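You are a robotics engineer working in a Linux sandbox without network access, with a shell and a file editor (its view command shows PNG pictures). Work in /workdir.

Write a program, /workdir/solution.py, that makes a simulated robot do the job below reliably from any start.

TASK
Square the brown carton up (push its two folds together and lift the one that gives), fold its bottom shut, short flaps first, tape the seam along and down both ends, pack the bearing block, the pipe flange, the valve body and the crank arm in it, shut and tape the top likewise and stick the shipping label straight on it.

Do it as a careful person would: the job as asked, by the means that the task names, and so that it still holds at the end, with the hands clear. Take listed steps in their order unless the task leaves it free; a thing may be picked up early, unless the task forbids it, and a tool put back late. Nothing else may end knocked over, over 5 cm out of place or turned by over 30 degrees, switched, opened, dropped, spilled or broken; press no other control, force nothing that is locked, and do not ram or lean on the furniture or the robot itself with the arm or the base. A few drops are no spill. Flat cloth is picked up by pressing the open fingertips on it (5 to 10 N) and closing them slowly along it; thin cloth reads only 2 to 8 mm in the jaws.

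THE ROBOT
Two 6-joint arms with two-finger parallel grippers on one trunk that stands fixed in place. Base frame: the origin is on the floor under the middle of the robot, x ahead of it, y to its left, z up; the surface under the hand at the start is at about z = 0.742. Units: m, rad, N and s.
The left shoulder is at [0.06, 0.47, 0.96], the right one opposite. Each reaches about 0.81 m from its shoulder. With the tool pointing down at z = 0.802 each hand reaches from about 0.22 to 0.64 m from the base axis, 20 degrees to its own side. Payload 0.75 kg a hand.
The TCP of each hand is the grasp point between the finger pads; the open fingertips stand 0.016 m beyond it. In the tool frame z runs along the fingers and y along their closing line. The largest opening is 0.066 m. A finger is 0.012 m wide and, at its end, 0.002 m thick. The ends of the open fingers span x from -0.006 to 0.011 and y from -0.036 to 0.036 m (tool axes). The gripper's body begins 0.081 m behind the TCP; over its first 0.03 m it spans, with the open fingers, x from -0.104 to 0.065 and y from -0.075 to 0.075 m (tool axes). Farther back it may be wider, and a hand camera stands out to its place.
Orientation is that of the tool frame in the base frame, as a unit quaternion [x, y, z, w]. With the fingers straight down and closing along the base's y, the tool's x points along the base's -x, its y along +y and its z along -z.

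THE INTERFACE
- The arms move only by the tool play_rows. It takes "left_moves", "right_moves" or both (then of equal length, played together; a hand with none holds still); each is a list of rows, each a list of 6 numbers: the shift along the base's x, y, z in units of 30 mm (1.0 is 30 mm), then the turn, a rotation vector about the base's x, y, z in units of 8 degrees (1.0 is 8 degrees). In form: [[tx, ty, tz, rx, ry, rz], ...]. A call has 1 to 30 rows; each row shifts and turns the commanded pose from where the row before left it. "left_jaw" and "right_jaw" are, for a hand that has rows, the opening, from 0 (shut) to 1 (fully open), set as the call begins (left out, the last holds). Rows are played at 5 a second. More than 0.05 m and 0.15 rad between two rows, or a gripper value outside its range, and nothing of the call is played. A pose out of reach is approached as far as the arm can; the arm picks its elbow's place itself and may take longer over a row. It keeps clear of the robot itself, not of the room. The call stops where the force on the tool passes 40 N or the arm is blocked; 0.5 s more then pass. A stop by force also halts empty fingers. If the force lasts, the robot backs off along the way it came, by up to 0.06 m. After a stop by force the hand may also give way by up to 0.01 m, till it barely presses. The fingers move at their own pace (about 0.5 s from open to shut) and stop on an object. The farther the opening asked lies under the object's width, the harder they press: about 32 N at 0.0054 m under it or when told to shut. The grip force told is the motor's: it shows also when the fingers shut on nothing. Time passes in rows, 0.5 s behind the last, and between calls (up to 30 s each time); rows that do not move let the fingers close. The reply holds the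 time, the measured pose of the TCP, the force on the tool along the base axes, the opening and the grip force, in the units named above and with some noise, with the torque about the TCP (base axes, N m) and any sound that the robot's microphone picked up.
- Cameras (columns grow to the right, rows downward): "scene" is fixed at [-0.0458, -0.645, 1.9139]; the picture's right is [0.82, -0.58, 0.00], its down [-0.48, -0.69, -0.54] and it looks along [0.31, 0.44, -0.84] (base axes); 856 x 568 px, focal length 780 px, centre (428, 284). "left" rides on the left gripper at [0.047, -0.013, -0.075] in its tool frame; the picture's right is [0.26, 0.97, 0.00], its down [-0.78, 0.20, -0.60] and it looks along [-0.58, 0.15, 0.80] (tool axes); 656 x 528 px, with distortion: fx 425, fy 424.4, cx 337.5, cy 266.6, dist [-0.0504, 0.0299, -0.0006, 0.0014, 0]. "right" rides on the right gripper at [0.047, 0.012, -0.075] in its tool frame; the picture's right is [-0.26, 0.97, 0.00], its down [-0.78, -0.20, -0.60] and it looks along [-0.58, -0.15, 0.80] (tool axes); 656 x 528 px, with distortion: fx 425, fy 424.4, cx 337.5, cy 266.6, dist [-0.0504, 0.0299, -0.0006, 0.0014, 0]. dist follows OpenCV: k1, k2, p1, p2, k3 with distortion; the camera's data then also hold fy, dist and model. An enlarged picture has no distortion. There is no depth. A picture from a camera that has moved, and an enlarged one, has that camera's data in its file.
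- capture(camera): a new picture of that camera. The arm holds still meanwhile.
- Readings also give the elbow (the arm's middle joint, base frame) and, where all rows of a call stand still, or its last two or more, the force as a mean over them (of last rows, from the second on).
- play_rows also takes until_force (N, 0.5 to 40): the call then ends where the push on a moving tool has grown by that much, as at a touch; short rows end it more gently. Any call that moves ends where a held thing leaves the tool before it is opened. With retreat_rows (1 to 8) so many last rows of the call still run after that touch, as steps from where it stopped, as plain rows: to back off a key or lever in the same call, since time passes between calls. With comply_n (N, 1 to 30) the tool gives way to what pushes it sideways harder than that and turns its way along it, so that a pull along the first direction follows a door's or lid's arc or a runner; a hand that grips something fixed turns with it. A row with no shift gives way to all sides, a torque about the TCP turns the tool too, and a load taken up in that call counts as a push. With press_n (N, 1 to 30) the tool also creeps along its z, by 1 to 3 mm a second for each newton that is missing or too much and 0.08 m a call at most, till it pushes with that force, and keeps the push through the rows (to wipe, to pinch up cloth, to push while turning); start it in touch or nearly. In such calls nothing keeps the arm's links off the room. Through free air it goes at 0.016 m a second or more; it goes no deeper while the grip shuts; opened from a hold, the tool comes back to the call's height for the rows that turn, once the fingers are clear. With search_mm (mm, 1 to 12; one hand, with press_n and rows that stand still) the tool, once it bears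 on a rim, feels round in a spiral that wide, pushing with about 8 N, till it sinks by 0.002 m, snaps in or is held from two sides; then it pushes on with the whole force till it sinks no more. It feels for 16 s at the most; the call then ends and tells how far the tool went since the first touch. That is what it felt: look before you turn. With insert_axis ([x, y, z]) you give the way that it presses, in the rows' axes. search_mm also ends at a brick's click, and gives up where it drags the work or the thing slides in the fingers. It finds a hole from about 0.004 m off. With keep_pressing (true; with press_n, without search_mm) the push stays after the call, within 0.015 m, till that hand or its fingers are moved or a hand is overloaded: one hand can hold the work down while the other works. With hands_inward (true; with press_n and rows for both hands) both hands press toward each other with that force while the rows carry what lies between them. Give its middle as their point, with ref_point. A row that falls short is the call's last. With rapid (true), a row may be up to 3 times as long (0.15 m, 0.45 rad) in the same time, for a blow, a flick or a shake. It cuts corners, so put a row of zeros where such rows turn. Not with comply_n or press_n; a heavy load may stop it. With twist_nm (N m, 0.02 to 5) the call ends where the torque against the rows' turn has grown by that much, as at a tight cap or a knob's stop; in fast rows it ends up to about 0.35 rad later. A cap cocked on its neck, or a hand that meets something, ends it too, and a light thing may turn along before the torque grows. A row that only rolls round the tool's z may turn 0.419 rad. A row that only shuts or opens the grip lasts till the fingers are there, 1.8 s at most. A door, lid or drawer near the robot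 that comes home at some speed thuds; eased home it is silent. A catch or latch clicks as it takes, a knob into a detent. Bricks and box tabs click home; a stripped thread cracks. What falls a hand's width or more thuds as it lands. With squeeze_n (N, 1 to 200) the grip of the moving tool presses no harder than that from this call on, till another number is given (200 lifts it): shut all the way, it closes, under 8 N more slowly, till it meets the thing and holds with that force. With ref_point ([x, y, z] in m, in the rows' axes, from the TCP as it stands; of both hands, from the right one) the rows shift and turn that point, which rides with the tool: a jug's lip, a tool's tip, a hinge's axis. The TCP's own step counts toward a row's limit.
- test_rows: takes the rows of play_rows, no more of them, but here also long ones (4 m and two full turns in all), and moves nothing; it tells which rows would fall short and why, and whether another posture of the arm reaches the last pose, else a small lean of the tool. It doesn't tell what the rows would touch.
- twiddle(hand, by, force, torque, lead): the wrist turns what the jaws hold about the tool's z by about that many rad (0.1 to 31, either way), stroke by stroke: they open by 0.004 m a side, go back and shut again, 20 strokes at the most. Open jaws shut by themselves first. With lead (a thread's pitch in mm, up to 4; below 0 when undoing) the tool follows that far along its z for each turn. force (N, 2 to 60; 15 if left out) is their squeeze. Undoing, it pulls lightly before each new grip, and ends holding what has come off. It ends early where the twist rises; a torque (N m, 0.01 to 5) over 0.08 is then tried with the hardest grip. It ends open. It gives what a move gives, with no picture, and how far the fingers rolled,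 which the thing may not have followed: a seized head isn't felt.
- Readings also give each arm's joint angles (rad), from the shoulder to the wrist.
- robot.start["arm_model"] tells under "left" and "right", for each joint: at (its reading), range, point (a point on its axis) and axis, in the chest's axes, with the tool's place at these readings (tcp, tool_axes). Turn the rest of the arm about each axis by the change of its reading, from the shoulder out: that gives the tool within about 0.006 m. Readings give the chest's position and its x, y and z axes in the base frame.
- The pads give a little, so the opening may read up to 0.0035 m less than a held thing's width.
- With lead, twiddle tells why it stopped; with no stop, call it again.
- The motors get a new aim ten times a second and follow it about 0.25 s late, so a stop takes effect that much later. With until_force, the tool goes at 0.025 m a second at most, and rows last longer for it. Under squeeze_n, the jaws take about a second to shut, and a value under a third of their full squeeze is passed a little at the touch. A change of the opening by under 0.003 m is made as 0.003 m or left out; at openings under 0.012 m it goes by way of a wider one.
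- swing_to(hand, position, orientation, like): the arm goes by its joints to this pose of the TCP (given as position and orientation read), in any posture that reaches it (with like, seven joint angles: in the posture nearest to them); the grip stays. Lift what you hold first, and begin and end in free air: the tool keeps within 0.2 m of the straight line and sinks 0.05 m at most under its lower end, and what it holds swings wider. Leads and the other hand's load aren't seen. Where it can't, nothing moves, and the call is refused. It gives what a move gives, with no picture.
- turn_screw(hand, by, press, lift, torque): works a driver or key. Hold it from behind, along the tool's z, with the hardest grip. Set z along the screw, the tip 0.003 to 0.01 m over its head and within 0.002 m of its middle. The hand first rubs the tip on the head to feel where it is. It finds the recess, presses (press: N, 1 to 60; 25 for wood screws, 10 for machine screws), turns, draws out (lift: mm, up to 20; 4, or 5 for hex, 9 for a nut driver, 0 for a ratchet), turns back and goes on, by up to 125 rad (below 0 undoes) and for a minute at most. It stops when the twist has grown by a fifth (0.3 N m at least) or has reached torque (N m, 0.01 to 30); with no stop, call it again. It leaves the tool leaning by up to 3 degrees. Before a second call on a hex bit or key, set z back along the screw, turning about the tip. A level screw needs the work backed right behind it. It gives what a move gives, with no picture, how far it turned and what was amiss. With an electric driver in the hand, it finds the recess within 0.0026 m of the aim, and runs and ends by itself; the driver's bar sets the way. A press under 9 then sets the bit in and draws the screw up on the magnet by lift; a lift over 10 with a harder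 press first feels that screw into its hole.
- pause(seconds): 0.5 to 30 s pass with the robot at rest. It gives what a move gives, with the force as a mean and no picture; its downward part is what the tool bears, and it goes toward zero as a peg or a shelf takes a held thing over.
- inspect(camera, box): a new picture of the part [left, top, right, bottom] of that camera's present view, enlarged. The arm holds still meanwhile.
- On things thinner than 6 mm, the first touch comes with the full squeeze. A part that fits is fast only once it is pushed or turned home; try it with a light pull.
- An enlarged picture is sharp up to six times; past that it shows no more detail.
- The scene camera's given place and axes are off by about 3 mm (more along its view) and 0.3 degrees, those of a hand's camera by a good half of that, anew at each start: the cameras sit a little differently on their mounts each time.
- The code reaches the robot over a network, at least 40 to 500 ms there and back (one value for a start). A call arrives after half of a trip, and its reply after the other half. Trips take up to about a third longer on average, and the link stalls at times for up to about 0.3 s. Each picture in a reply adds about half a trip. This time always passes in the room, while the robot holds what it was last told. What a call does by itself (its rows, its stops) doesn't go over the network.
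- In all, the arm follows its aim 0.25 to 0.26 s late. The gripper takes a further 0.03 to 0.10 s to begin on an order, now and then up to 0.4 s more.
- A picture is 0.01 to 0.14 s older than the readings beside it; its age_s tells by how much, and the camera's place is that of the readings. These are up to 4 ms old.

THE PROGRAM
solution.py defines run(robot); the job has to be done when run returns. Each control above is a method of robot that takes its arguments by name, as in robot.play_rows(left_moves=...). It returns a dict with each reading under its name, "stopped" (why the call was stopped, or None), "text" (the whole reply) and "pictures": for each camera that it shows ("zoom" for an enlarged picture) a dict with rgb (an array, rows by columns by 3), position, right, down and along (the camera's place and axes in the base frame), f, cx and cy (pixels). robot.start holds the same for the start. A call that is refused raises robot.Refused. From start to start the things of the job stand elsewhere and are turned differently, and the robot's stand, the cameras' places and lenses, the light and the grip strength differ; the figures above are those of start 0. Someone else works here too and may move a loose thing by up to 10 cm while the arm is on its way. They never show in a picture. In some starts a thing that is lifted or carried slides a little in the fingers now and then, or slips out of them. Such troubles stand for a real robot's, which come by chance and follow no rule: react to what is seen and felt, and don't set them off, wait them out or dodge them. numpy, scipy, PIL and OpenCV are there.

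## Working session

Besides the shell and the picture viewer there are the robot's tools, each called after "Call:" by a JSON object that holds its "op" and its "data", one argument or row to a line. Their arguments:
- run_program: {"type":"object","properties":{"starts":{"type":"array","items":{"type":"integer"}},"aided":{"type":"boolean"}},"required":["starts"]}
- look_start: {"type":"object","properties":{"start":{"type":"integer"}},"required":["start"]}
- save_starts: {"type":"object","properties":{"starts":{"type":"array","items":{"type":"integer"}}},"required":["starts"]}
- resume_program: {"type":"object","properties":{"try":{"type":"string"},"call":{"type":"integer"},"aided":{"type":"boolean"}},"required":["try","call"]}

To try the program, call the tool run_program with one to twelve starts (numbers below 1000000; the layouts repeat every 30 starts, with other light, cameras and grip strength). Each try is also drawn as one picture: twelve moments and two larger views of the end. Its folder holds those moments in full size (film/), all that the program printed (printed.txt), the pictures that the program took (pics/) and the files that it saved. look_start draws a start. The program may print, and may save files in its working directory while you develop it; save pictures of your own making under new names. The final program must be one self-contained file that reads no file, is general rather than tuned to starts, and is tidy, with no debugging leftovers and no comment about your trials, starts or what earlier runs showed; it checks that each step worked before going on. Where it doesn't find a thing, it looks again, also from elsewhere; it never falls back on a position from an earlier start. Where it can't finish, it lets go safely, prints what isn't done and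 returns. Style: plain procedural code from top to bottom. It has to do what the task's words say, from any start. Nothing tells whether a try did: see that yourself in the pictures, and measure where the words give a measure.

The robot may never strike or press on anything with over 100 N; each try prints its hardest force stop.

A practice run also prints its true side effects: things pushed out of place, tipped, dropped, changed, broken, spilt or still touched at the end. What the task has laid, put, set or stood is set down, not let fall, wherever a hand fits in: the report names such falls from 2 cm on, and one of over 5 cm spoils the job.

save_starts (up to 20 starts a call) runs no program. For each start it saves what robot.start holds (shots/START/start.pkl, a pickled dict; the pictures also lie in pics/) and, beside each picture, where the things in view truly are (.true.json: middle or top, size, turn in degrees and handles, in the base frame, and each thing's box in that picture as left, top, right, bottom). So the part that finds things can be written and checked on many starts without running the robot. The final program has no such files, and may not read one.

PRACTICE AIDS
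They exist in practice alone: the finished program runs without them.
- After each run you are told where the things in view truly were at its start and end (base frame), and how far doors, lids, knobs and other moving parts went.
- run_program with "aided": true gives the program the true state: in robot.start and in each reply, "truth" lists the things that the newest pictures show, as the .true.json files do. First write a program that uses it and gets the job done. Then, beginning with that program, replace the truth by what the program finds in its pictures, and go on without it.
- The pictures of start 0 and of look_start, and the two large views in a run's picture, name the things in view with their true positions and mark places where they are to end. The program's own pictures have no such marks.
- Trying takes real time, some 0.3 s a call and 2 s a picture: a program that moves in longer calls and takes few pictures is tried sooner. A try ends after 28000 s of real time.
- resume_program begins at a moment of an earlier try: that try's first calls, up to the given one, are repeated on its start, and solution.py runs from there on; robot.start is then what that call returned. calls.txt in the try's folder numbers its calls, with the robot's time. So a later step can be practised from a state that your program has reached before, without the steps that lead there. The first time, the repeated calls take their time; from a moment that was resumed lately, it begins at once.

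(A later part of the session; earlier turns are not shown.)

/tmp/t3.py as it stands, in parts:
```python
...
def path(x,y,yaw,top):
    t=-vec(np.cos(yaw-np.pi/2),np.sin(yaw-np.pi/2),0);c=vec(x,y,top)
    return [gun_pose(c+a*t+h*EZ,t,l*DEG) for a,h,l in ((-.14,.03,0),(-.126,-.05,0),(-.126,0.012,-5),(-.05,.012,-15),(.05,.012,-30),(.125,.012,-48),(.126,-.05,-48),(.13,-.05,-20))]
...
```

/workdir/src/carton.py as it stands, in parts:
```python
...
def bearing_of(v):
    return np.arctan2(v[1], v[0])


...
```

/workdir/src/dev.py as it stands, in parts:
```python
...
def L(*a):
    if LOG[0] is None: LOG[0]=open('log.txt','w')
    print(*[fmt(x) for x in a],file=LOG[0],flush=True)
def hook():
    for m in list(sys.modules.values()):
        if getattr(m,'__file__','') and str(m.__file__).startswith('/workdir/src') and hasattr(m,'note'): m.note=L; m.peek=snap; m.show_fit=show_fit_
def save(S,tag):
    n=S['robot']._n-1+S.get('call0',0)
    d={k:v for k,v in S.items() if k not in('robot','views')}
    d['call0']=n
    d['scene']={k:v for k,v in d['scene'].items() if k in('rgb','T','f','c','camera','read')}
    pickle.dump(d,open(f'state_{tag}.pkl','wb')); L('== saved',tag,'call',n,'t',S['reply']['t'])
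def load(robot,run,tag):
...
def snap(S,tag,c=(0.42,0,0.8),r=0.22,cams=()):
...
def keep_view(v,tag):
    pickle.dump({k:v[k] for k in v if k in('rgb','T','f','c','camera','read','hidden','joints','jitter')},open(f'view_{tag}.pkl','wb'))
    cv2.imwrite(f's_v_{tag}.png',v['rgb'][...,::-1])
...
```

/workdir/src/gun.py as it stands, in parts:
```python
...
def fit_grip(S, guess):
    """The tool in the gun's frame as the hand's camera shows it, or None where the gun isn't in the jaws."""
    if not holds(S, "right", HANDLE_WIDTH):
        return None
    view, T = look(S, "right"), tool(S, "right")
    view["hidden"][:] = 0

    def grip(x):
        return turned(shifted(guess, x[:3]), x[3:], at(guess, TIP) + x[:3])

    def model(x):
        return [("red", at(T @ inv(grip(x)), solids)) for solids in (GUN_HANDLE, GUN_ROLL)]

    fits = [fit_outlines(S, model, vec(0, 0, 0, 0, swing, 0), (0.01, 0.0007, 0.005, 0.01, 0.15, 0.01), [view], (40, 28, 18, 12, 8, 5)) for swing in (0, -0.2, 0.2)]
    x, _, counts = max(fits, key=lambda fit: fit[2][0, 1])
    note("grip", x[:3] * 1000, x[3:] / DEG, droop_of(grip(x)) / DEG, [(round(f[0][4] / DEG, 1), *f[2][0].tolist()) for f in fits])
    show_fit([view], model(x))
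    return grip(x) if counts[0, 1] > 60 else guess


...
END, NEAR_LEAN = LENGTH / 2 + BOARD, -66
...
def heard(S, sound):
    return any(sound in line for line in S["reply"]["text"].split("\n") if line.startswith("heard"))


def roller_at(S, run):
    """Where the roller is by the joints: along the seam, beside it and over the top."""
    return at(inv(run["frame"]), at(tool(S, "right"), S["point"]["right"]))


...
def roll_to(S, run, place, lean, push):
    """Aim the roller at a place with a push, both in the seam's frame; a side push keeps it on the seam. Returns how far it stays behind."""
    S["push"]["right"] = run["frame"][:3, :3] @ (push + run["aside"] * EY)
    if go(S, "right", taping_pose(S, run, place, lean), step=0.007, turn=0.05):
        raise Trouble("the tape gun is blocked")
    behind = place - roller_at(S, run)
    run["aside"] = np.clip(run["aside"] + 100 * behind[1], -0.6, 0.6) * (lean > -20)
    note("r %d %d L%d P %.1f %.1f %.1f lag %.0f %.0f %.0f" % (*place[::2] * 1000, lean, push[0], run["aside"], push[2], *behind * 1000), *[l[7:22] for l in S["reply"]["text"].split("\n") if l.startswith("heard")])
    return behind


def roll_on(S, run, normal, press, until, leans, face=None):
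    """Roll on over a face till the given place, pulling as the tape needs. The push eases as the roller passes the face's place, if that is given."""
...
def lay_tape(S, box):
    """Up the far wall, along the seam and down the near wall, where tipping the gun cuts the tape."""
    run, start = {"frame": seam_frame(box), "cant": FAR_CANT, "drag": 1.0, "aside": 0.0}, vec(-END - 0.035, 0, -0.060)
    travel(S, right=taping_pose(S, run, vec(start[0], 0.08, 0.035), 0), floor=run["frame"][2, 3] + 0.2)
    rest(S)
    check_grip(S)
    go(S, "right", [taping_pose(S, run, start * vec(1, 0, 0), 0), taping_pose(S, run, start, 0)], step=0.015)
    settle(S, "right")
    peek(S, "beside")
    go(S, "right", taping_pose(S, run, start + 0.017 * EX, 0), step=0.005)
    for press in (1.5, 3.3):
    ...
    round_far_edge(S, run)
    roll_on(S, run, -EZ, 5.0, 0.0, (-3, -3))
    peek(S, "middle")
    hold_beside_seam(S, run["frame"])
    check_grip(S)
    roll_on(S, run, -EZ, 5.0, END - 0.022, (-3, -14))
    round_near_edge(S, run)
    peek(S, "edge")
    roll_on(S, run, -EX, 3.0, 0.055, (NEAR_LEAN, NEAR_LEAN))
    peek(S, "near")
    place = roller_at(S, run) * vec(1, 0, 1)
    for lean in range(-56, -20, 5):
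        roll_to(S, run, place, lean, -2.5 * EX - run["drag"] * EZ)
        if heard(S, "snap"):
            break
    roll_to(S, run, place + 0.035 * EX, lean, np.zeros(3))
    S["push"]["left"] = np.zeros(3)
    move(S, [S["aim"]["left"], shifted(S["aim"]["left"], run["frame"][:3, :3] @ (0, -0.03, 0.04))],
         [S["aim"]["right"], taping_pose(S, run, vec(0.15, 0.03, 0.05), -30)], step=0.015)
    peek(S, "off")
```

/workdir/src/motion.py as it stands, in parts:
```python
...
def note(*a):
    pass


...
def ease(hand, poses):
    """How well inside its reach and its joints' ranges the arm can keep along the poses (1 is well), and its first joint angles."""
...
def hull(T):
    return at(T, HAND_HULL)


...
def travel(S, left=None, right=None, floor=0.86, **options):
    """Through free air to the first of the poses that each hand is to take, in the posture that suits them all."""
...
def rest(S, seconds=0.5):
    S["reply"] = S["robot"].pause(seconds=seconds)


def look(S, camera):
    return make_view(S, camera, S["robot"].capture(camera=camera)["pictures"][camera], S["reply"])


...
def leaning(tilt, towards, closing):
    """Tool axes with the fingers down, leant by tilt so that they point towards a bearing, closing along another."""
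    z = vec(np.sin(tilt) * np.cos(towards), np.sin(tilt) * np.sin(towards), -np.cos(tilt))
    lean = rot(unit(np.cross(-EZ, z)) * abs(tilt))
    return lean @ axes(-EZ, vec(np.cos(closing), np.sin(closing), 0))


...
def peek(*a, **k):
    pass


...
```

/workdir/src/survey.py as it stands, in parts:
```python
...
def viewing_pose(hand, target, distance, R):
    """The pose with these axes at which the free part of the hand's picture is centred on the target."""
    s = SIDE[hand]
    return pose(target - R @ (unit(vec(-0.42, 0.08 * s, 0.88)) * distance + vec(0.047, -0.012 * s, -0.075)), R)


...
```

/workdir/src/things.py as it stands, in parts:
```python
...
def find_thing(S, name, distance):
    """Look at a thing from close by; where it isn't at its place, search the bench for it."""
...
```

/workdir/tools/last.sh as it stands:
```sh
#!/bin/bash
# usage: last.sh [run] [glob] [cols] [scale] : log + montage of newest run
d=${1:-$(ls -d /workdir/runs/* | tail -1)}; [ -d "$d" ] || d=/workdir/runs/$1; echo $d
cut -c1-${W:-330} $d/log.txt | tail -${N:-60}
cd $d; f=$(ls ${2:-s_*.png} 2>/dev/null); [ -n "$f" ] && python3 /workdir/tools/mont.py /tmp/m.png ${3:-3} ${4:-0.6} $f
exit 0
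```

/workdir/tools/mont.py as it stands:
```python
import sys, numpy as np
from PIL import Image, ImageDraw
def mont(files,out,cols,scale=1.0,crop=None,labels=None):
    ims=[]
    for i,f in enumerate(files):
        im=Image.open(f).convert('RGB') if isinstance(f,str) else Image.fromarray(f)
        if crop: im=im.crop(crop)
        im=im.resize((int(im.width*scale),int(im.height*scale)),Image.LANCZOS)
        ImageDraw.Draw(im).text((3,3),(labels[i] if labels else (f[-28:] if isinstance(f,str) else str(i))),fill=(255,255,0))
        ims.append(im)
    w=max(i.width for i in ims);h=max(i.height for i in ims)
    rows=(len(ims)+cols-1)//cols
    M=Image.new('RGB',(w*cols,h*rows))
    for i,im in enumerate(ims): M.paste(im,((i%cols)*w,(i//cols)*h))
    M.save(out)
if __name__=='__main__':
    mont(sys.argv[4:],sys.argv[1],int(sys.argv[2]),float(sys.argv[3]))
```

View /tmp/m.png

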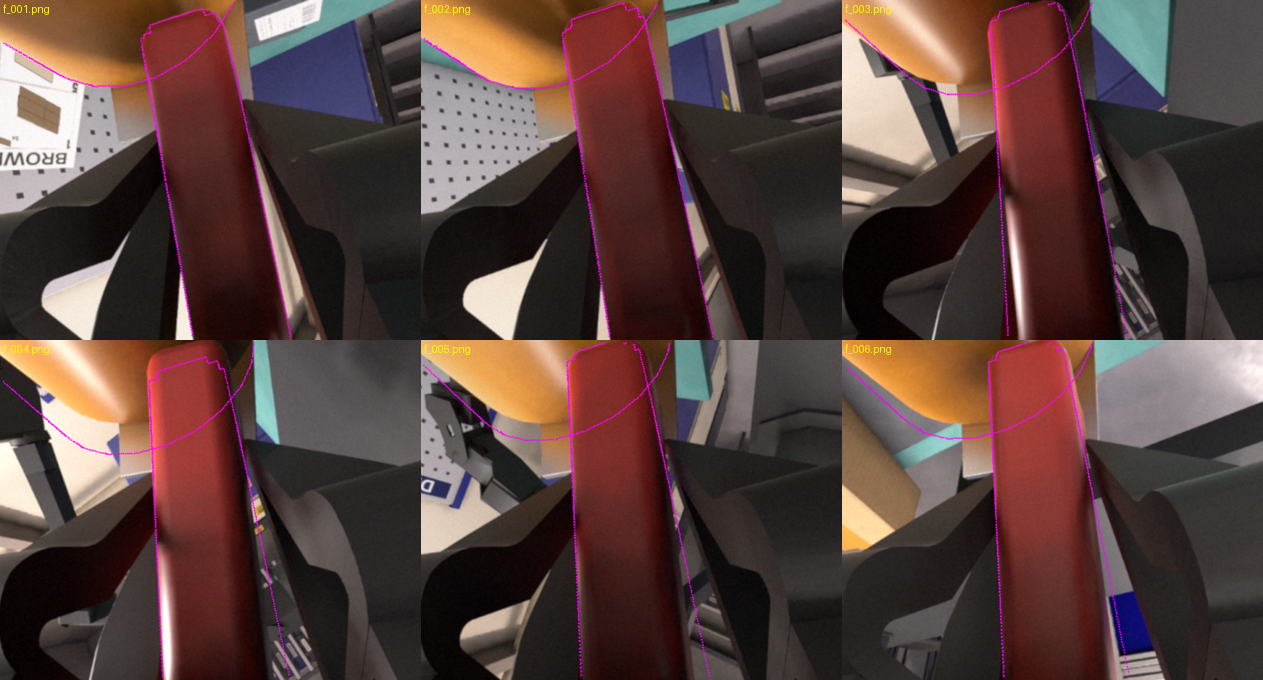

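```bash
cd /workdir
cat src/flaps.py src/parts.py
```

```text
from things import *

# ---------------------------------------------------------------- folding the upper flaps of the standing carton

LONG_FLAP = {"left": "back", "right": "front"}
CREASE_MOMENT = {"left": 0.20, "right": 0.20, "front": 0.29, "back": 0.29}
SPRING_BACK = 57 * DEG
HOLD_OPENING, HOLD_PLACE, HOLD_FORCE = 0.036, -0.064, 14.0


def crease(box, wall, angle=0.0):
    """Frame on an upper flap's crease: x along it, -y out to the flap's tip, z out of its inner face."""
    return front_frame(box) @ flap_frame(wall_frames(box["fold"]), wall, -1, angle)


def flap_angle(box, wall):
    return box["flaps"].get((wall, -1), 0.0) / DEG


def with_flaps(box, degrees, *walls):
    return box | {"flaps": box["flaps"] | {(wall, -1): degrees * DEG for wall in walls}}


def solids_without(box, *walls):
    keep = [3 * k + n for k, wall in enumerate(WALLS) for n in range(3) if n != 1 or wall not in walls]
    return box_solids(box)[keep]


def room_for(T, others, opening=0.0):
    return clearance(at(T, hand_solids(opening)), others)


def over_carton(box, ahead, aside, twist):
    """Tool axes with the fingers down and the wrist leant to the carton's far end and to its left; untwisted, the jaws close across it."""
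    return rz(box["place"][2] - np.pi / 2) @ rot((-aside, ahead, 0)) @ rz(twist) @ axes(-EZ, EY)


def bending_step(box, wall, R, face, degrees, out, along=0.0, off=0.0, opening=0.0):
    """The pose at which the fingers just touch a flap's outer (-1) or inner (1) face, and the push that holds it at that angle.

    Open jaws straddle the flap and bear on it with their hind finger."""
    frame = crease(box, wall, degrees * DEG)
    hind = face * np.sign(R[:, 1] @ crease(box, wall)[:3, 2])
    T = tip_pose(at(frame, (along, -out, 0)) - hind * opening / 2 * R[:, 1], R)
    ends = at(inv(frame) @ T, hand_solids(opening)[[int(hind < 0)] if opening else [0, 1]])
    points = (ends[:, ::2, None] + np.linspace(0, 1, 25)[:, None] * (ends[:, 1::2] - ends[:, ::2])[:, :, None]).reshape(-1, 3)
    touch = min(points[points[:, 1] > -FLAP], key=lambda p: face * p[2])
    bent = np.clip(-face * (degrees - flap_angle(box, wall)) * DEG / SPRING_BACK, 0, 1)
    away = (BOARD / 2 - face * touch[2]) * frame[:3, 2] + off * crease(box, wall, max(degrees, 0) * DEG)[:3, 2]
    return shifted(T, face * away), face * frame[:3, 2] * CREASE_MOMENT[wall] * bent / touch[1]


def remembering(make):
    """The same function of an array, keeping its last result."""
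    last = {}

    def made(x):
        if last.get("x") is not x:
            last.update(x=x, result=make(x))
        return last["result"]
    return made


def come_to_flaps(S, steps, jaws, up):
    """Both hands come down from above to their first steps."""
    above = {hand: eased(hand, shifted(steps[hand][0][0], up * EZ)) for hand in HANDS}
    travel(S, **above, floor=at(above["right"], TIP)[2], jaws=jaws)
    settle(S, *HANDS, within=0.005, tries=1)
    peek(S, "above")
    move(S, *(steps[hand][0][0] for hand in HANDS), step=0.02)
    settle(S, *HANDS)
    peek(S, "start")


def short_flap_steps(box, x, marks):
    """Both hands' steps for their leans and twists, first and last, and their place on the flaps."""
    steps = {}
    for hand, (first, last) in zip(HANDS, x[:12].reshape(2, 2, 3)):
        steps[hand] = [bending_step(box, hand, over_carton(box, *(first + np.clip((a - 60) / 80, 0, 1) * (last - first))), -1, a, x[13], SIDE[hand] * x[12], off)
                       for a, off in marks]
    return steps


def plan_short_flaps(box):
    others, angles = solids_without(box, "left", "right"), (0, 50, 80, 110, 140)
    poses = remembering(lambda x: {hand: [T for T, _ in steps] for hand, steps in short_flap_steps(box, x, [(a, 0.0) for a in angles]).items()})

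    def gripping(x):
        normals = np.abs([crease(box, hand, angles[k] * DEG)[:3, 2] @ poses(x)[hand][k][:3, :3] for hand in HANDS for k in (2, 4)])
        return [(x[13] - 0.03) / 0.004, (0.05 - x[13]) / 0.004, (0.6 - normals[:, 0].max()) / 0.1, (0.85 - normals[:, 1].max()) / 0.08,
                (0.6 - np.abs(np.diff(x[:12].reshape(2, 2, 3), axis=1)).max()) / 0.1]

    starts = [np.append(vec(*turns) * DEG, (along, 0.035)) for *turns, along in (
        (-25, 9, 288, 0, 13, 265, 3, 3, 274, -2, 14, 273, 0.034), (-28, 5, 92, -1, -7, 92, -8, -10, 91, 0, -8, 86, -0.011),
        (-25, 1, 248, 0, -3, 271, 8, -17, 67, -1, -9, 88, 0.022), (-23, 0, 274, 1, 3, 269, 4, -19, 289, 0, -6, 269, 0.037))]
    x, score = climb(starts, [0.06, 0.06, 0.12] * 4 + [0.006, 0.002], gripping, lambda x: [ease(hand, poses(x)[hand])[0] / 0.5 for hand in HANDS],
                     lambda x: [room_for(T, others) / 0.008 for hand in HANDS for T in poses(x)[hand][2:]],
                     lambda x: [room_for(A, at(B, hand_solids(0.0))) / 0.015 for A, B in zip(poses(x)["left"][1:], poses(x)["right"][1:])])
    note("short plan", score, x[:12] / DEG, x[12:])
    return x


def fold_short_flaps(S, box):
    """The hands fold a short flap each, against one another, and bend it far in, since it springs back."""
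    x, first = plan_short_flaps(box), min(flap_angle(box, hand) for hand in HANDS)
    steps = short_flap_steps(box, x, [(first, 0.018), (first, 0.003)] + [(a, 0.0) for a in range(140, int(first) + 5, -11)[::-1]] + [(140, 0.0)] * 2)
    come_to_flaps(S, steps, {hand: 0.0 for hand in HANDS}, 0.085)
    bear_along(S, {hand: steps[hand][1:7] for hand in HANDS})
    peek(S, "a")
    bear_along(S, {hand: steps[hand][7:10] for hand in HANDS})
    peek(S, "b")
    bear_along(S, {hand: steps[hand][10:] for hand in HANDS})
    peek(S, "bent")
    rest(S, 10)
    note("reached", [at(inv(crease(box, hand)), tip(S, hand)) for hand in HANDS])
    steps = short_flap_steps(with_flaps(box, 85, *HANDS), x, [(125, 0.0), (108, 0.0), (90, 0.002), (75, 0.01)])
    bear_along(S, steps, most=0.0)
    move(S, *(shifted(S["aim"][hand], 0.10 * EZ) for hand in HANDS), step=0.02)
    peek(S, "free")


def long_flap_steps(box, x, marks):
    """The left jaws straddle their flap, so that they end with a finger on each; the right flap goes down ahead of them."""
    return {"left": [bending_step(box, "back", over_carton(box, x[0], 0, x[1]), -1, a, FLAP - HOLD_OPENING / 2 - min(a, 0) / 5000, -HOLD_PLACE, off, HOLD_OPENING)
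                     for a, _, off in marks],
            "right": [bending_step(box, "front", over_carton(box, *x[2:5]), -1, a, x[5] - min(a, 0) / 3000, HOLD_PLACE + x[6], off * (1.3 - min(a, 0) / 30))
                      for _, a, off in marks]}


def plan_long_flaps(box):
    marks = [(flap_angle(box, "back"), flap_angle(box, "front"), 0.01), (40, 40, 0.0), (60, 90, 0.0), (90, 90, 0.0)]
    poses = remembering(lambda x: {hand: [T for T, _ in steps] for hand, steps in long_flap_steps(box, x, marks).items()})
    starts = [np.append(vec(-45, left, 10, -40, right) * DEG, (0.04, 0.004)) for left in (0, 180) for right in range(0, 360, 45)]
    x, score = climb(starts, (0, 0, 0.08, 0.08, 0.15, 0.002, 0.003),
                     lambda x: [(x[5] - 0.034) / 0.006, (0.014 - abs(x[6])) / 0.007, (0.62 - abs(poses(x)["right"][-1][2, 0])) / 0.1, (0.95 - np.hypot(*x[2:4])) / 0.1],
                     lambda x: [ease(hand, poses(x)[hand])[0] / 0.5 for hand in HANDS],
                     lambda x: [room_for(A, at(B, hand_solids(0.0)), HOLD_OPENING) / 0.012 for A, B in zip(poses(x)["left"][1:], poses(x)["right"][1:])])
    note("long plan", score, x[:5] / DEG, x[5:])
    return x


def fold_long_flaps(S, box):
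    """The hands fold a long flap each, against one another; the left one stays and holds both."""
    first = vec(*(flap_angle(box, LONG_FLAP[hand]) for hand in HANDS))
    marks = [(*first, 0.011), (*first, 0.001)] + [(*angles, 0.0) for angles in np.linspace(first, (38, 42), int(4 - first.min() / 14))[1:]]
    steps = long_flap_steps(box, plan_long_flaps(box), marks + [(*angles, 0.0) for angles in ((38, 57), (38, 74), (40, 90), (55, 91), (72, 91), (90, 91))])
    come_to_flaps(S, steps, {"left": HOLD_OPENING, "right": 0.0}, 0.08)
    bear_along(S, {hand: steps[hand][1:-6] for hand in HANDS}, most=4.0)
    peek(S, "40")
    bear_along(S, {hand: steps[hand][-6:-3] for hand in HANDS}, most=4.0)
    peek(S, "40-90")
    bear_along(S, {hand: steps[hand][-3:] for hand in HANDS}, most=4.0)
    peek(S, "90")
    S["push"] = {"left": -HOLD_FORCE * EZ, "right": np.zeros(3)}
    move(S, [S["aim"]["left"]] * 3, S["aim"]["right"])
    go(S, "right", shifted(S["aim"]["right"], 0.06 * EZ - 0.04 * S["aim"]["right"][:3, 2]), step=0.015)
    peek(S, "held")


def splaying_steps(box, x, shares):
    steps = {}
    for hand, turn in zip(HANDS, x.reshape(2, 3)):
        first = flap_angle(box, LONG_FLAP[hand])
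        steps[hand] = [bending_step(box, LONG_FLAP[hand], over_carton(box, *turn), 1, first - share * (80 + first), 0.054, off=off) for share, off in shares]
    return steps


def splay_long_flaps(S, box):
    """Bend the long flaps outward, to make room for the hand."""
    poses = remembering(lambda x: {hand: [T for T, _ in steps] for hand, steps in splaying_steps(box, x, [(0, 0.01), (1, 0.0)]).items()})
    starts = [vec(0, 10, left, 0, -10, right) * DEG for left in (90, -90) for right in (90, -90)]
    x, score = climb(starts, [0.06, 0.06, 0.12] * 2, lambda x: [ease(hand, poses(x)[hand])[0] / 0.5 for hand in HANDS],
                     lambda x: [room_for(poses(x)[hand][0], solids_without(box, "front", "back")) / 0.01 for hand in HANDS],
                     lambda x: room_for(poses(x)["left"][0], at(poses(x)["right"][0], hand_solids(0.0))) / 0.02)
    note("splay plan", score, x / DEG)
    steps = splaying_steps(box, x, [(0, 0.01)] + [(share, 0.0) for share in np.linspace(0, 1, 7)] + [(1, 0.0)])
    come_to_flaps(S, steps, {hand: 0.0 for hand in HANDS}, 0.055)
    bear_along(S, {hand: steps[hand][1:] for hand in HANDS}, most=3.0)
    peek(S, "splayed")
    S["push"] = {hand: np.zeros(3) for hand in HANDS}
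    move(S, *([steps[hand][5][0], steps[hand][3][0], shifted(steps[hand][1][0], 0.06 * EZ)] for hand in HANDS), step=0.015)
    peek(S, "free")
from flaps import *

# ---------------------------------------------------------------- packing

FLOOR_Z = MAT_Z + 2 * BOARD
# For each part: where the fingertips take it, its width there, whether it is round there, and its quarter of the floor.
HOLDS = {"bearing block": (vec(0, 0, 0.011), 0.041, False, vec(-1, -1)), "pipe flange": (vec(0, 0, 0.014), 0.029, True, vec(1, 1)),
         "valve body": (vec(0, 0, 0.015), 0.036, False, vec(-1, 1)), "crank arm": (vec(-0.0305, 0, 0.008), 0.029, True, vec(1, -1))}


def floor_frame(box):
    """Frame on the carton's floor: x along it, away from the robot, and z up."""
    return pose((*box["place"][:2], FLOOR_Z), rz(box["place"][2] - np.pi / 2))


def packing_poses(name, box, x):
    """The tool in the part's frame and the part in the carton, for a twist and pitch of the grip and a place, turn and tilt."""
    twist, pitch, u, v, turn, *tilt = x
    grip = tip_pose(HOLDS[name][0], rz(twist) @ ry(pitch) @ axes(-EZ, EY))
    placed = pose((u, v, 0), rot((*tilt, 0)) @ rz(turn))
    return grip, floor_frame(box) @ shifted(placed, -EZ * at(placed, SHAPES[name]["solids"])[..., 2].min())


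def plan_packing(S, name, box):
    hand, (_, size, round_, quarter), solids = SHAPES[name]["hand"], HOLDS[name], SHAPES[name]["solids"]
    lying_at, carton = S["things"][name], box_solids(box)
    inside = np.concatenate([carton[np.ptp(carton[..., 2], axis=1) > 0.02]] + [S["solids"][other] for other in S["packed"]])
    beside = np.concatenate([obstacles(S, name), carton])

    def in_quarter(x):
        corners = at(inv(floor_frame(box)) @ packing_poses(name, box, x)[1], solids).reshape(-1, 3)[:, :2] * quarter
        return np.concatenate([(corners.min(0) + 0.003) / 0.006, (vec(LENGTH, WIDTH) / 2 - corners.max(0)) / 0.008,
                               [(26 * DEG - abs(x[1])) / 0.1, (16 * DEG - np.hypot(*x[5:])) / 0.07]])

    def within_reach(x):
        grip, placed = packing_poses(name, box, x)
        return [ease(hand, [lying_at @ grip])[0] / 0.5, ease(hand, [placed @ grip, shifted(placed @ grip, 0.11 * EZ)])[0] / 0.45]

    def room(x):
        grip, placed = packing_poses(name, box, x)
        return [room_for(placed @ grip, inside, size + 0.008) / 0.007, clearance(at(placed, solids), inside) / 0.007,
                room_for(lying_at @ grip, beside, size + 0.02) / 0.006]

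    starts = [vec(twist, 0, *(quarter * (0.046, 0.031)), turn, 0.15 * quarter[1], 0) for turn in (0, np.pi)
              for twist in np.arange(0, 360, 30 if round_ else 180) * DEG]
    x, score = climb(starts, (0.15 * round_, 0.08, 0.004, 0.003, 0.08, 0.05, 0.05), in_quarter, within_reach, room)
    note("pack plan", name, score, x[:2] / DEG, x[2:4], x[4:] / DEG, in_quarter(x), within_reach(x), room(x))
    return packing_poses(name, box, x) + (score,)


def holds(S, hand, size):
    return -0.007 < width(S, hand) - size < 0.004


def take_part(S, name, grip):
    """Close the jaws on a part and lift it. Returns whether it is held."""
    hand, size, T = SHAPES[name]["hand"], HOLDS[name][1], S["things"][name] @ grip
    travel(S, **{hand: shifted(T, 0.06 * EZ)}, floor=0.84, jaws={hand: size + 0.02})
    go(S, hand, shifted(T, 0.035 * EZ), step=0.015)
    settle(S, hand)
    go(S, hand, T, step=0.012)
    settle(S, hand, tries=2)
    note("at part", lag(S, hand) * 1000, set_jaw(S, hand, 0.0, 5))
    S["load"][hand] = (TIP, 1.5)
    go(S, hand, shifted(T, 0.05 * EZ), step=0.012)
    note("lifted", lag(S, hand) * 1000, width(S, hand))
    return holds(S, hand, size)


def put_part(S, name, T):
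    """Lower the held part into the carton till it stands, and let go."""
    hand, size = SHAPES[name]["hand"], HOLDS[name][1]
    above = eased(hand, shifted(T, 0.205 * EZ))
    if travel(S, **{hand: above}, floor=0.97):
        return
    settle(S, hand, within=0.004, tries=1)
    for height, step in ((0.11, 0.025), (0.045, 0.02), (0.010, 0.012)):
        if go(S, hand, shifted(T, height * EZ), step=step):
            break
        note("lower", height, lag(S, hand) * 1000)
        settle(S, hand, tries=2)
    else:
        feel(S, hand, -EZ, 0.02, step=0.003, behind=0.003)
    note("set down", (tool(S, hand)[:3, 3] - T[:3, 3]) * 1000, lag(S, hand) * 1000, width(S, hand))
    peek(S, "down")
    S["load"][hand] = (TIP, 0.0)
    set_jaw(S, hand, size + 0.008)
    go(S, hand, shifted(T, 0.03 * EZ), step=0.01)
    go(S, hand, [shifted(T, 0.11 * EZ), above])


def seen_in_carton(S, name):
    hand, middle = SHAPES[name]["hand"], floor_frame(S["box"])[:3, 3]
    target = at(floor_frame(S["box"]), (*HOLDS[name][3] * (0.046, 0.031), 0.02))
    travel(S, **{hand: overhead(hand, target, 0.33)}, floor=0.96, jaws={hand: JAW})
    rest(S)
    return spot(S, look(S, hand), name, middle, 0.12, FLOOR_Z)


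def pack(S, name):
    hand = SHAPES[name]["hand"]
    for _ in range(4):
        travel(S, **{other_hand(hand): parked(other_hand(hand))}, floor=0.98)
        find_thing(S, name, 0.24)
        grip, placed, _ = plan_packing(S, name, S["box"])
        if not take_part(S, name, grip):
            set_jaw(S, hand, JAW)
            continue
        put_part(S, name, placed @ grip)
        frame = seen_in_carton(S, name)
        if frame is not None:
            note("packed", name, (frame[:3, 3] - placed[:3, 3]) * 1000)
            remember(S, name, frame)
            S["packed"].append(name)
            return
    raise Trouble("the %s isn't packed" % name)
```

```bash
cd /workdir; cat src/things.py src/survey.py
```

```text
from carton import *

# ---------------------------------------------------------------- the other things on the bench


def chain(points, z, shut=True):
    """Lines through points given in mm, at a height."""
    p = np.column_stack([points, np.full(len(points), z)]) / 1000
    return np.stack([p, np.roll(p, -1, 0)], 1)[:len(p) - (not shut)]


def arc(x, y, radius, first=0, last=360):
    angles = np.linspace(first, last, max(3, int(abs(last - first) * min(radius, 15) / 200)) + 1) * DEG
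    return np.column_stack([x + radius * np.cos(angles), y + radius * np.sin(angles)])


def ring(x, y, radius, z):
    return chain(arc(x, y, radius), z, False)


def hole(x, y, radius, z):
    return chain(arc(x, y, radius, 360, 0), z, False)


def mirrored(quarter):
    half = np.vstack([quarter, quarter[::-1] * vec(-1, 1)])
    return np.vstack([half, -half])


def shape(hand, lines, blocks, colour="pale"):
    return {"hand": hand, "colour": colour, "lines": np.vstack(lines), "solids": np.array([block(b[::2], b[1::2]) for b in blocks]) / 1000}


# Each thing's frame lies on the bench under its middle. Its lines are those of its upper faces; its blocks enclose it.
SHAPES = {
    "bearing block": shape("left", [chain([(20.5, 11.5), (37, 11.5), (37, 20.5), (-37, 20.5), (-37, 11.5), (-20.5, 11.5), *arc(0, -2, 18.5, 185, 355)], 27),
                                    hole(0, -2, 10, 27)], [(-42, 42, 11, 21, 0, 28), (-20, 20, -21, 11, 0, 27)]),
    "valve body": shape("left", [chain(mirrored(vec((24, 14), (20, 18))), 34), hole(0, 0, 9, 34)], [(-24, 24, -18, 18, 0, 34), (-36, 36, -12, 12, 5, 29)]),
    "pipe flange": shape("right", [chain(mirrored(vec((38, 8), (12, 22))), 8), hole(28, 0, 4.5, 8), hole(-28, 0, 4.5, 8), hole(0, 0, 10, 32)],
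                         [(-38, 38, -12, 12, 0, 8), (-22, 22, -21, 21, 0, 8), (-13, 13, -13, 13, 8, 32)]),
    "crank arm": shape("right", [chain(arc(-30.5, 0, 14.5, 40, 320), 24, False), hole(-30.5, 0, 7, 24), hole(35, 0, 4, 16),
                                 chain([(-17, -8.5), (26, -5.5), *arc(35, 0, 10, -135, 135), (26, 5.5), (-17, 8.5)], 16, False)],
                       [(-44, -17, -14, 14, 0, 24), (-17, 45, -10, 10, 0, 17)]),
    "tape gun": shape("right", [ring(35.5, 9.2, 37, 54), chain([(-30, -7), (-153, -7), (-153, -29), (-30, -29)], 43, False)],
                      [(-154, -20, -29, -7, 0, 46), (-20, 90, -45, 63, 0, 58), (90, 154, -62, 0, 0, 54)], "red"),
    "label": shape("left", [chain(mirrored(vec((57, 38))), 75)], [(-33, 86, -60, 60, 0, 75), (-57, -33, -38, 38, 72, 76)]),
}
PARTS = ("bearing block", "valve body", "pipe flange", "crank arm")


def thing_frame(x, y, yaw, z=TABLE_Z):
    return pose((x, y, z), rz(yaw))


def search_thing(view, name, z, xs, ys):
    """The place and turn at which a thing's lines best match the edges in a view, and how well."""
    lines, cell = SHAPES[name]["lines"], xs[1] - xs[0]
    counts = np.maximum(np.round(np.linalg.norm(lines[:, 1] - lines[:, 0], axis=1) / cell), 1).astype(int)
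    points = np.vstack([a + (np.arange(n)[:, None] + 0.5) / n * (b - a) for (a, b), n in zip(lines, counts)])
    inward = np.repeat([unit(np.cross(EZ, b - a)) for a, b in lines], counts, 0)
    image, slopes = cv2.GaussianBlur(colour(view, SHAPES[name]["colour"]), (0, 0), 1.2), {}
    for level in np.unique(points[:, 2].round(4)):
        laid, seen = ground_map(view, image, z + level, xs, ys)
        slope = np.array(np.gradient(laid)) * cv2.erode(seen.astype(np.uint8), np.ones((3, 3), np.uint8))
        slopes[level] = (slope / np.hypot(np.hypot(*slope), 0.08)).astype(np.float32)
    half, best = int(np.abs(points[:, :2]).max() * 1.45 / cell) + 1, (-1.0, None)
    for yaw in np.arange(-np.pi, np.pi, 2.2 / half * 1.45):
        cells, ways, total = np.round(points @ rz(yaw).T / cell).astype(int) + half, inward @ rz(yaw).T, 0.0
        for level, slope in slopes.items():
            own = points[:, 2].round(4) == level
            for k in (0, 1):
                kernel = np.zeros((2 * half + 1,) * 2, np.float32)
                np.add.at(kernel, (cells[own, 0], cells[own, 1]), ways[own, k] / len(points))
                total = total + cv2.filter2D(slope[k], -1, kernel, borderType=cv2.BORDER_CONSTANT)
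        i, j = np.unravel_index(np.argmax(total), total.shape)
        if total[i, j] > best[0]:
            best = (total[i, j], vec(xs[i], ys[j], yaw))
    return best[1], best[0]


def fit_thing(S, views, name, place, z=TABLE_Z):
    """A thing's frame fitted from a first guess, and the share of its lines that agrees."""
    def model(x):
        return [(SHAPES[name]["colour"], at(thing_frame(*x, z), SHAPES[name]["lines"]))]

    x, _, counts = fit_outlines(S, model, place, (0.01, 0.01, 0.2), views, (9, 6, 4, 3), 4)
    show_fit(views, model(x))
    return thing_frame(*x, z), counts[:, 1].sum() / max(counts[:, 0].sum(), 25)


def overhead(hand, target, distance, swing=0.0):
    """A pose from which the hand's camera looks down on the target, as steeply as the arm's reach allows."""
    bearing = bearing_of(target - shoulder(hand))
    poses = (viewing_pose(hand, target, distance, leaning(tilt * DEG, bearing, bearing + swing + np.pi / 2)) for tilt in range(-15, 40, 5))
    return best_of(poses, lambda T: ease(hand, [T])[0] / 0.4)[0]


def spot(S, view, name, middle, span, z=TABLE_Z):
    """The frame of a thing that this view shows within a span of the middle, or None."""
    xs, ys = (np.arange(c - span, c + span, 0.002) for c in middle[:2])
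    place, score = search_thing(view, name, z, xs, ys)
    frame, share = fit_thing(S, [view], name, place, z) if score > 0.5 else (None, 0.0)
    note("spot", name, place, score, share)
    if score + share < 1.35:
        return None
    return frame @ pose(R=rz(np.pi)) if name == "label" and frame[0, 0] < 0 else frame


def remember(S, name, frame):
    S["things"][name], S["solids"][name] = frame, at(frame, SHAPES[name]["solids"])


def scan(S, names):
    """Look over the bench from one place after another till all these things are seen; returns those that weren't."""
    names = list(names)
    for x, y, swing in ((0.42, 0.37, 0), (0.30, 0.28, 25), (0.32, 0.50, 0), (0.52, 0.28, -25), (0.52, 0.52, 0), (0.42, 0.40, 70), (0.36, 0.16, 0)):
        targets = {hand: vec(x, y * SIDE[hand], TABLE_Z) for hand in HANDS if any(SHAPES[name]["hand"] == hand for name in names)}
        if not targets:
            break
        travel(S, **{hand: overhead(hand, target, 0.42, SIDE[hand] * swing * DEG) for hand, target in targets.items()}, floor=1.0,
               jaws={hand: JAW for hand in targets})
        rest(S)
        views = {hand: look(S, hand) for hand in targets}
        for name in list(names):
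            frame = spot(S, views[SHAPES[name]["hand"]], name, targets[SHAPES[name]["hand"]], 0.26)
            if frame is not None:
                remember(S, name, frame)
                names.remove(name)
    return names


def other_hand(hand):
    return HANDS[1 - HANDS.index(hand)]


def find_thing(S, name, distance):
    """Look at a thing from close by; where it isn't at its place, search the bench for it."""
    hand = SHAPES[name]["hand"]
    for _ in range(3):
        if name in S["things"]:
            middle = S["things"][name][:3, 3] + 0.02 * EZ
            travel(S, **{hand: overhead(hand, middle, distance)}, floor=0.97, jaws={hand: JAW})
            rest(S)
            frame = spot(S, look(S, hand), name, middle, 0.14)
            if frame is not None:
                remember(S, name, frame)
                if np.linalg.norm(frame[:2, 3] - middle[:2]) < 0.04:
                    return frame
                continue
        if scan(S, [name]):
            break
    raise Trouble("the %s can't be found" % name)
from motion import *

# ---------------------------------------------------------------- the flat carton and the calibration

FLAT_FOLD = 2 * DEG
MAT_SIZE = vec(0.304, 0.423)
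GRID_X, GRID_Y = np.arange(0.10, 0.80, 0.004), np.arange(-0.55, 0.45, 0.004)


def lying(x, y, yaw):
    """The carton on its front wall; at yaw 0 its top flaps point away from the robot."""
    return pose((x, y, MAT_Z + BOARD), rz(yaw - np.pi / 2))


def best_rectangle(score, size, yaws):
    """Middle, yaw and mean score of the rectangle that covers the most of a ground map."""
    best, cell = (-np.inf,), GRID_X[1] - GRID_X[0]
    reach_ = int(np.hypot(*size) / 2 / cell) + 1
    X, Y = np.mgrid[-reach_:reach_ + 1, -reach_:reach_ + 1] * cell
    for yaw in yaws:
        inside = (np.abs(X * np.cos(yaw) + Y * np.sin(yaw)) < size[0] / 2) & (np.abs(Y * np.cos(yaw) - X * np.sin(yaw)) < size[1] / 2)
        total = cv2.filter2D(score, -1, inside.astype(np.float32) / inside.sum(), borderType=cv2.BORDER_CONSTANT)
        i, j = np.unravel_index(np.argmax(total), total.shape)
        if total[i, j] > best[0]:
            best = (total[i, j], vec(GRID_X[i], GRID_Y[j]), yaw)
    return best[1], best[2], best[0]


def mean_map(views, name, z):
    total, count = np.zeros((len(GRID_X), len(GRID_Y)), np.float32), 0
    for view in views:
        image, seen = ground_map(view, colour(view, name), z, GRID_X, GRID_Y)
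        total, count = total + (2 * image - 1) * seen, count + seen
    return (total / np.maximum(count, 1)).astype(np.float32)


def flat_model(x):
    return [("card", carton_solids(lying(*x[:3]), FLAT_FOLD, {}))]


def guess_flat(views):
    middle, yaw, score = best_rectangle(mean_map(views, "card", 0.75), (0.25, 0.37), np.arange(-60, 61, 3) * DEG)
    return vec(*(middle + WIDTH / 2 * vec(-np.sin(yaw), np.cos(yaw))), yaw), score


def viewing_pose(hand, target, distance, R):
    """The pose with these axes at which the free part of the hand's picture is centred on the target."""
    s = SIDE[hand]
    return pose(target - R @ (unit(vec(-0.42, 0.08 * s, 0.88)) * distance + vec(0.047, -0.012 * s, -0.075)), R)


def survey_poses(hand, target):
    s, poses = SIDE[hand], []
    for tilt, towards, yaw, distance in ((15, 50, -75, 0.40), (35, 20, -100, 0.36), (10, 70, -25, 0.40), (40, 85, -40, 0.33),
                                         (25, 60, 25, 0.38), (20, 45, 70, 0.36)):
        T = viewing_pose(hand, target, distance, leaning(tilt * DEG, -s * towards * DEG, np.pi / 2 + s * yaw * DEG))
        T[0, 3], T[2, 3] = np.clip(T[0, 3], 0.22, 0.5), max(T[2, 3], 0.92)
        while reach(hand, T) > 0.57:
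            T = shifted(T, 0.01 * unit((shoulder(hand) - T[:3, 3]) * vec(1, 1, 0)))
        poses.append(T)
    return poses


def survey(S):
    """Find the flat carton and calibrate the cameras and the joints on it and on the mat."""
    first = [make_view(S, camera, picture, S["reply"]) for camera, picture in S["robot"].start["pictures"].items()]
    move(S, parked("left"), parked("right"), jaws={"left": JAW, "right": JAW})
    S["scene"] = look(S, "scene")
    x, score = guess_flat(first + [S["scene"]])
    note("guess", x, score)
    middle = at(lying(*x), (WIDTH / 2, 0, 0))
    views = [look_closely(S, middle + block((-0.2, -0.27, 0), (0.2, 0.27, 0)))]
    for hand in HANDS:
        for T in survey_poses(hand, middle):
            go(S, hand, T)
            rest(S)
            views.append(look(S, hand))
        go(S, hand, parked(hand))
    S["views"] = views
    return calibrate(S, views, x)


def calibrate(S, views, x):
    spread = S["errors cov"]
    x, _, counts = fit_outlines(S, flat_model, x, (0.02, 0.02, 0.08), views, (50, 40, 30, 20, 12, 8, 5), 8, learn=True)
    note("carton", x, counts.T)
    mat = best_rectangle(mean_map(views, "not bench", MAT_Z), MAT_SIZE, [0.0])
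    S["errors cov"] = spread
    x, sd, counts = fit_outlines(S, flat_model, x, (0.02, 0.02, 0.08), views, (8, 5, 4, 4), learn=True)
    note("carton", x, sd, counts.T, mat)
    note("errors", S["errors"][:6], S["errors"][6:12] / DEG, S["errors"][12:15], S["errors"][18:24] / DEG, S["errors"][24:27])
    S["flat"] = x
    return x
```

```bash
cd /workdir; python3 - <<'E'
p='/workdir/src/gun.py';s=open(p).read()
s=s.replace("(0.01, 0.0007, 0.005, 0.01, 0.15, 0.01), [view]","(0.01, 0.001, 0.005, 0.02, 0.15, 0.06), [view]")
s=s.replace("for swing in (0, -0.2, 0.2)]","for swing in (0, -0.15, 0.15)]")
s=s.replace('''    behind = place - roller_at(S, run)
''','''    behind = place - roller_at(S, run)
    if heard(S, "rip"):
        run["rips"].append(np.clip(place[0], -END, END) - np.sign(place[0]) * min(place[2], 0.0))
''')
s=s.replace('"drag": 1.0, "aside": 0.0}, vec(-END - 0.035, 0, -0.060)','"drag": 1.0, "aside": 0.0, "rips": []}, vec(-END - 0.035, 0, -0.054)')
s=s.replace('''        if heard(S, "snap"):
            break''','''        if heard(S, "snap") and not heard(S, "rip"):
            break''')
s=s.replace("roll_on(S, run, -EX, 3.0, 0.055, (NEAR_LEAN, NEAR_LEAN))","roll_on(S, run, -EX, 3.0, 0.053, (NEAR_LEAN, NEAR_LEAN))")
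s=s.replace('''    """Up the far wall, along the seam and down the near wall, where tipping the gun cuts the tape."""''','''    """Up the far wall, along the seam and down the near wall, where tipping the gun cuts the tape. Returns whether the roll was heard to run all the way."""''')
s=s.replace('''    peek(S, "off")
''','''    peek(S, "off")
    note("rips", np.round(np.array(run["rips"]) * 1000))
    return np.diff([-END - 0.066, *sorted(run["rips"]), END + 0.066]).max() < 0.043
''')
open(p,'w').write(s)
E
cat > src/label.py <<'E'
from gun import *
E
cat > solution.py <<'E'
import sys; sys.path[:0]=['/workdir/src','/workdir/tools']
from label import *
from dev import *
hook()
def run(robot):
    S=load(robot,'076_start8','taped')
    F=find_thing(S,'label',0.28);L(F[:3,3],bearing_of(F[:3,0])/DEG)
    save(S,'seen')
    keep_view(look(S,'left'),'top')
    end=at(F,(-.057,0,.075))
    for k,(tilt,b,c,d) in enumerate(((60,-40,90,.16),(85,-10,90,.16))):
        R=leaning(tilt*DEG,bearing_of(F[:3,0])+b*DEG,bearing_of(F[:3,0])+(b+c)*DEG)
        Ts=[viewing_pose('left',end,d,R@rz(a)) for a in(0,np.pi)]
        L([(ease('left',[T])[0],hull(T)[:,2].min()) for T in Ts])
        T=max(Ts,key=lambda T:min(ease('left',[T])[0],(hull(T)[:,2].min()-.76)/.02))
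        travel(S,left=T,floor=.9);rest(S);keep_view(look(S,'left'),'v%d'%k)
    r=snap(S,'l',c=end,r=.08);L([t for t in r['truth'] if 'label' in t['name']])
E
```

```text
(no output)
```

Call:
{"op": "resume_program", "data": {
  "try": "076_start8",
  "call": 697,
  "aided": true
}}

```text
start 8: the program ran to its end; ended at 1018 s after 12 calls; force stops 0; side effects: none; picture: runs/077_start8/film.png
truly, at the start (base frame, m): brown carton middle [0.447, 0.015, 0.744], turned -75.0 degrees; bearing block middle [0.4, 0.297, 0.754], turned 110.0 degrees; brown carton inside top [0.404, 0.003, 0.82], turned -75.0 degrees; pipe flange middle [0.323, -0.298, 0.757], turned 79.0 degrees; valve body middle [0.474, 0.313, 0.757], turned -98.0 degrees; crank arm middle [0.445, -0.506, 0.752], turned -4.0 degrees; shipping label middle [0.586, 0.265, 0.815], turned -107.0 degrees; brown carton back bottom flap middle [0.4, -0.153, 0.753], turned to 0.0 degrees (shut 90.0, open 0.0); brown carton front bottom flap middle [0.361, -0.008, 0.744], turned to 0.0 degrees (shut 90.0, open 0.0); brown carton left wall middle [0.438, 0.049, 0.75], turned to 2.0 degrees (shut 90.0, open 0.0); brown carton left bottom flap middle [0.356, 0.027, 0.75], turned to 0.0 degrees (shut 90.0, open 0.0); brown carton back wall middle [0.485, -0.13, 0.753], turned to 178.0 degrees (shut 90.0, open 0.0); brown carton left top flap middle [0.52, 0.07, 0.75], turned to 0.0 degrees (shut 90.0, open 0.0); label feeder middle [0.611, 0.258, 0.777], turned -107.0 degrees; brown carton front top flap middle [0.533, 0.037, 0.744], turned to 0.0 degrees (shut 90.0, open 0.0); brown carton back top flap middle [0.571, -0.107, 0.753], turned to 0.0 degrees (shut 90.0, open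 0.0)
truly, at the end (base frame, m): brown carton middle [0.403, 0.05, 0.794], turned -17.0 degrees; shipping label middle [0.586, 0.265, 0.815], turned -107.0 degrees; label feeder middle [0.611, 0.258, 0.777], turned -107.0 degrees; brown carton back top flap middle [0.365, -0.059, 0.845], turned to 90.2 degrees (shut 90.0, open 0.0); brown carton left top flap middle [0.308, -0.002, 0.841], turned to 90.0 degrees (shut 90.0, open 0.0); brown carton back wall middle [0.354, -0.095, 0.794], turned to 88.7 degrees (shut 90.0, open 0.0); brown carton front top flap middle [0.392, 0.014, 0.845], turned to 90.3 degrees (shut 90.0, open 0.0); brown carton left wall middle [0.271, 0.01, 0.794], turned to 91.3 degrees (shut 90.0, open 0.0); brown carton right top flap middle [0.449, -0.043, 0.841], turned to 90.0 degrees (shut 90.0, open 0.0); brown carton right wall middle [0.485, -0.056, 0.794], turned to 91.3 degrees (shut 90.0, open 0.0)
truly, parts that move: brown carton back bottom flap turns from 90 (shut) to 0 (open) degrees: 0 at the start, 0 to 90.1 on the way, 90 at the end; brown carton front bottom flap turns from 90 (shut) to 0 (open) degrees: 0 at the start, 0 to 90 on the way, 90 at the end; brown carton left wall turns from 90 (shut) to 0 (open) degrees: 2 at the start, 2 to 91.4 on the way, 91.3 at the end; brown carton left bottom flap turns from 90 (shut) to 0 (open) degrees: 0 at the start, 0 to 0 on the way, 0 at the end; brown carton back wall turns from 90 (shut) to 0 (open) degrees: 178 at the start, 88.6 to 178 on the way, 88.7 at the end; brown carton left top flap turns from 90 (shut) to 0 (open) degrees: 0 at the start, 0 to 90.2 on the way, 90 at the end; brown carton front top flap turns from 90 (shut) to 0 (open) degrees: 0 at the start, 0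 to 90.3 on the way, 90.3 at the end; brown carton back top flap turns from 90 (shut) to 0 (open) degrees: 0 at the start, 0 to 90.3 on the way, 90.2 at the end
```

```bash
cd /workdir; W=600 tools/last.sh "" "s_*.png" 2 0.9
```

```text
/workdir/runs/077_start8
spot label [0.5865, 0.2667, 2.8586] 0.9599 0.9816
[0.5871, 0.2666, 0.74] -16.8157
== saved seen call 700 t 1000.0
[[0.7648, 0.8119], [0.9878, 0.8105]]
[[-0.1511, 0.7412], [0.1624, 0.7396]]
l carton [0.403, 0.05, 0.794] -17.0 90 ftf=90.3 ktf=90.2 kw=88.7 lw=91.3 rtf=90
[{'name': 'shipping label', 'centre': [0.586, 0.265, 0.815], 'size': [0.076, 0.114, 0.0], 'yaw': -107.0, 'tilt': 0, 'foot_top_z': [0.814, 0.816]}, {'name': 'label feeder', 'centre': [0.611, 0.258, 0.777], 'size': [0.12, 0.118, 0.075], 'yaw': -107.0, 'tilt': 0, 'foot_top_z': [0.74, 0.815]}]
```

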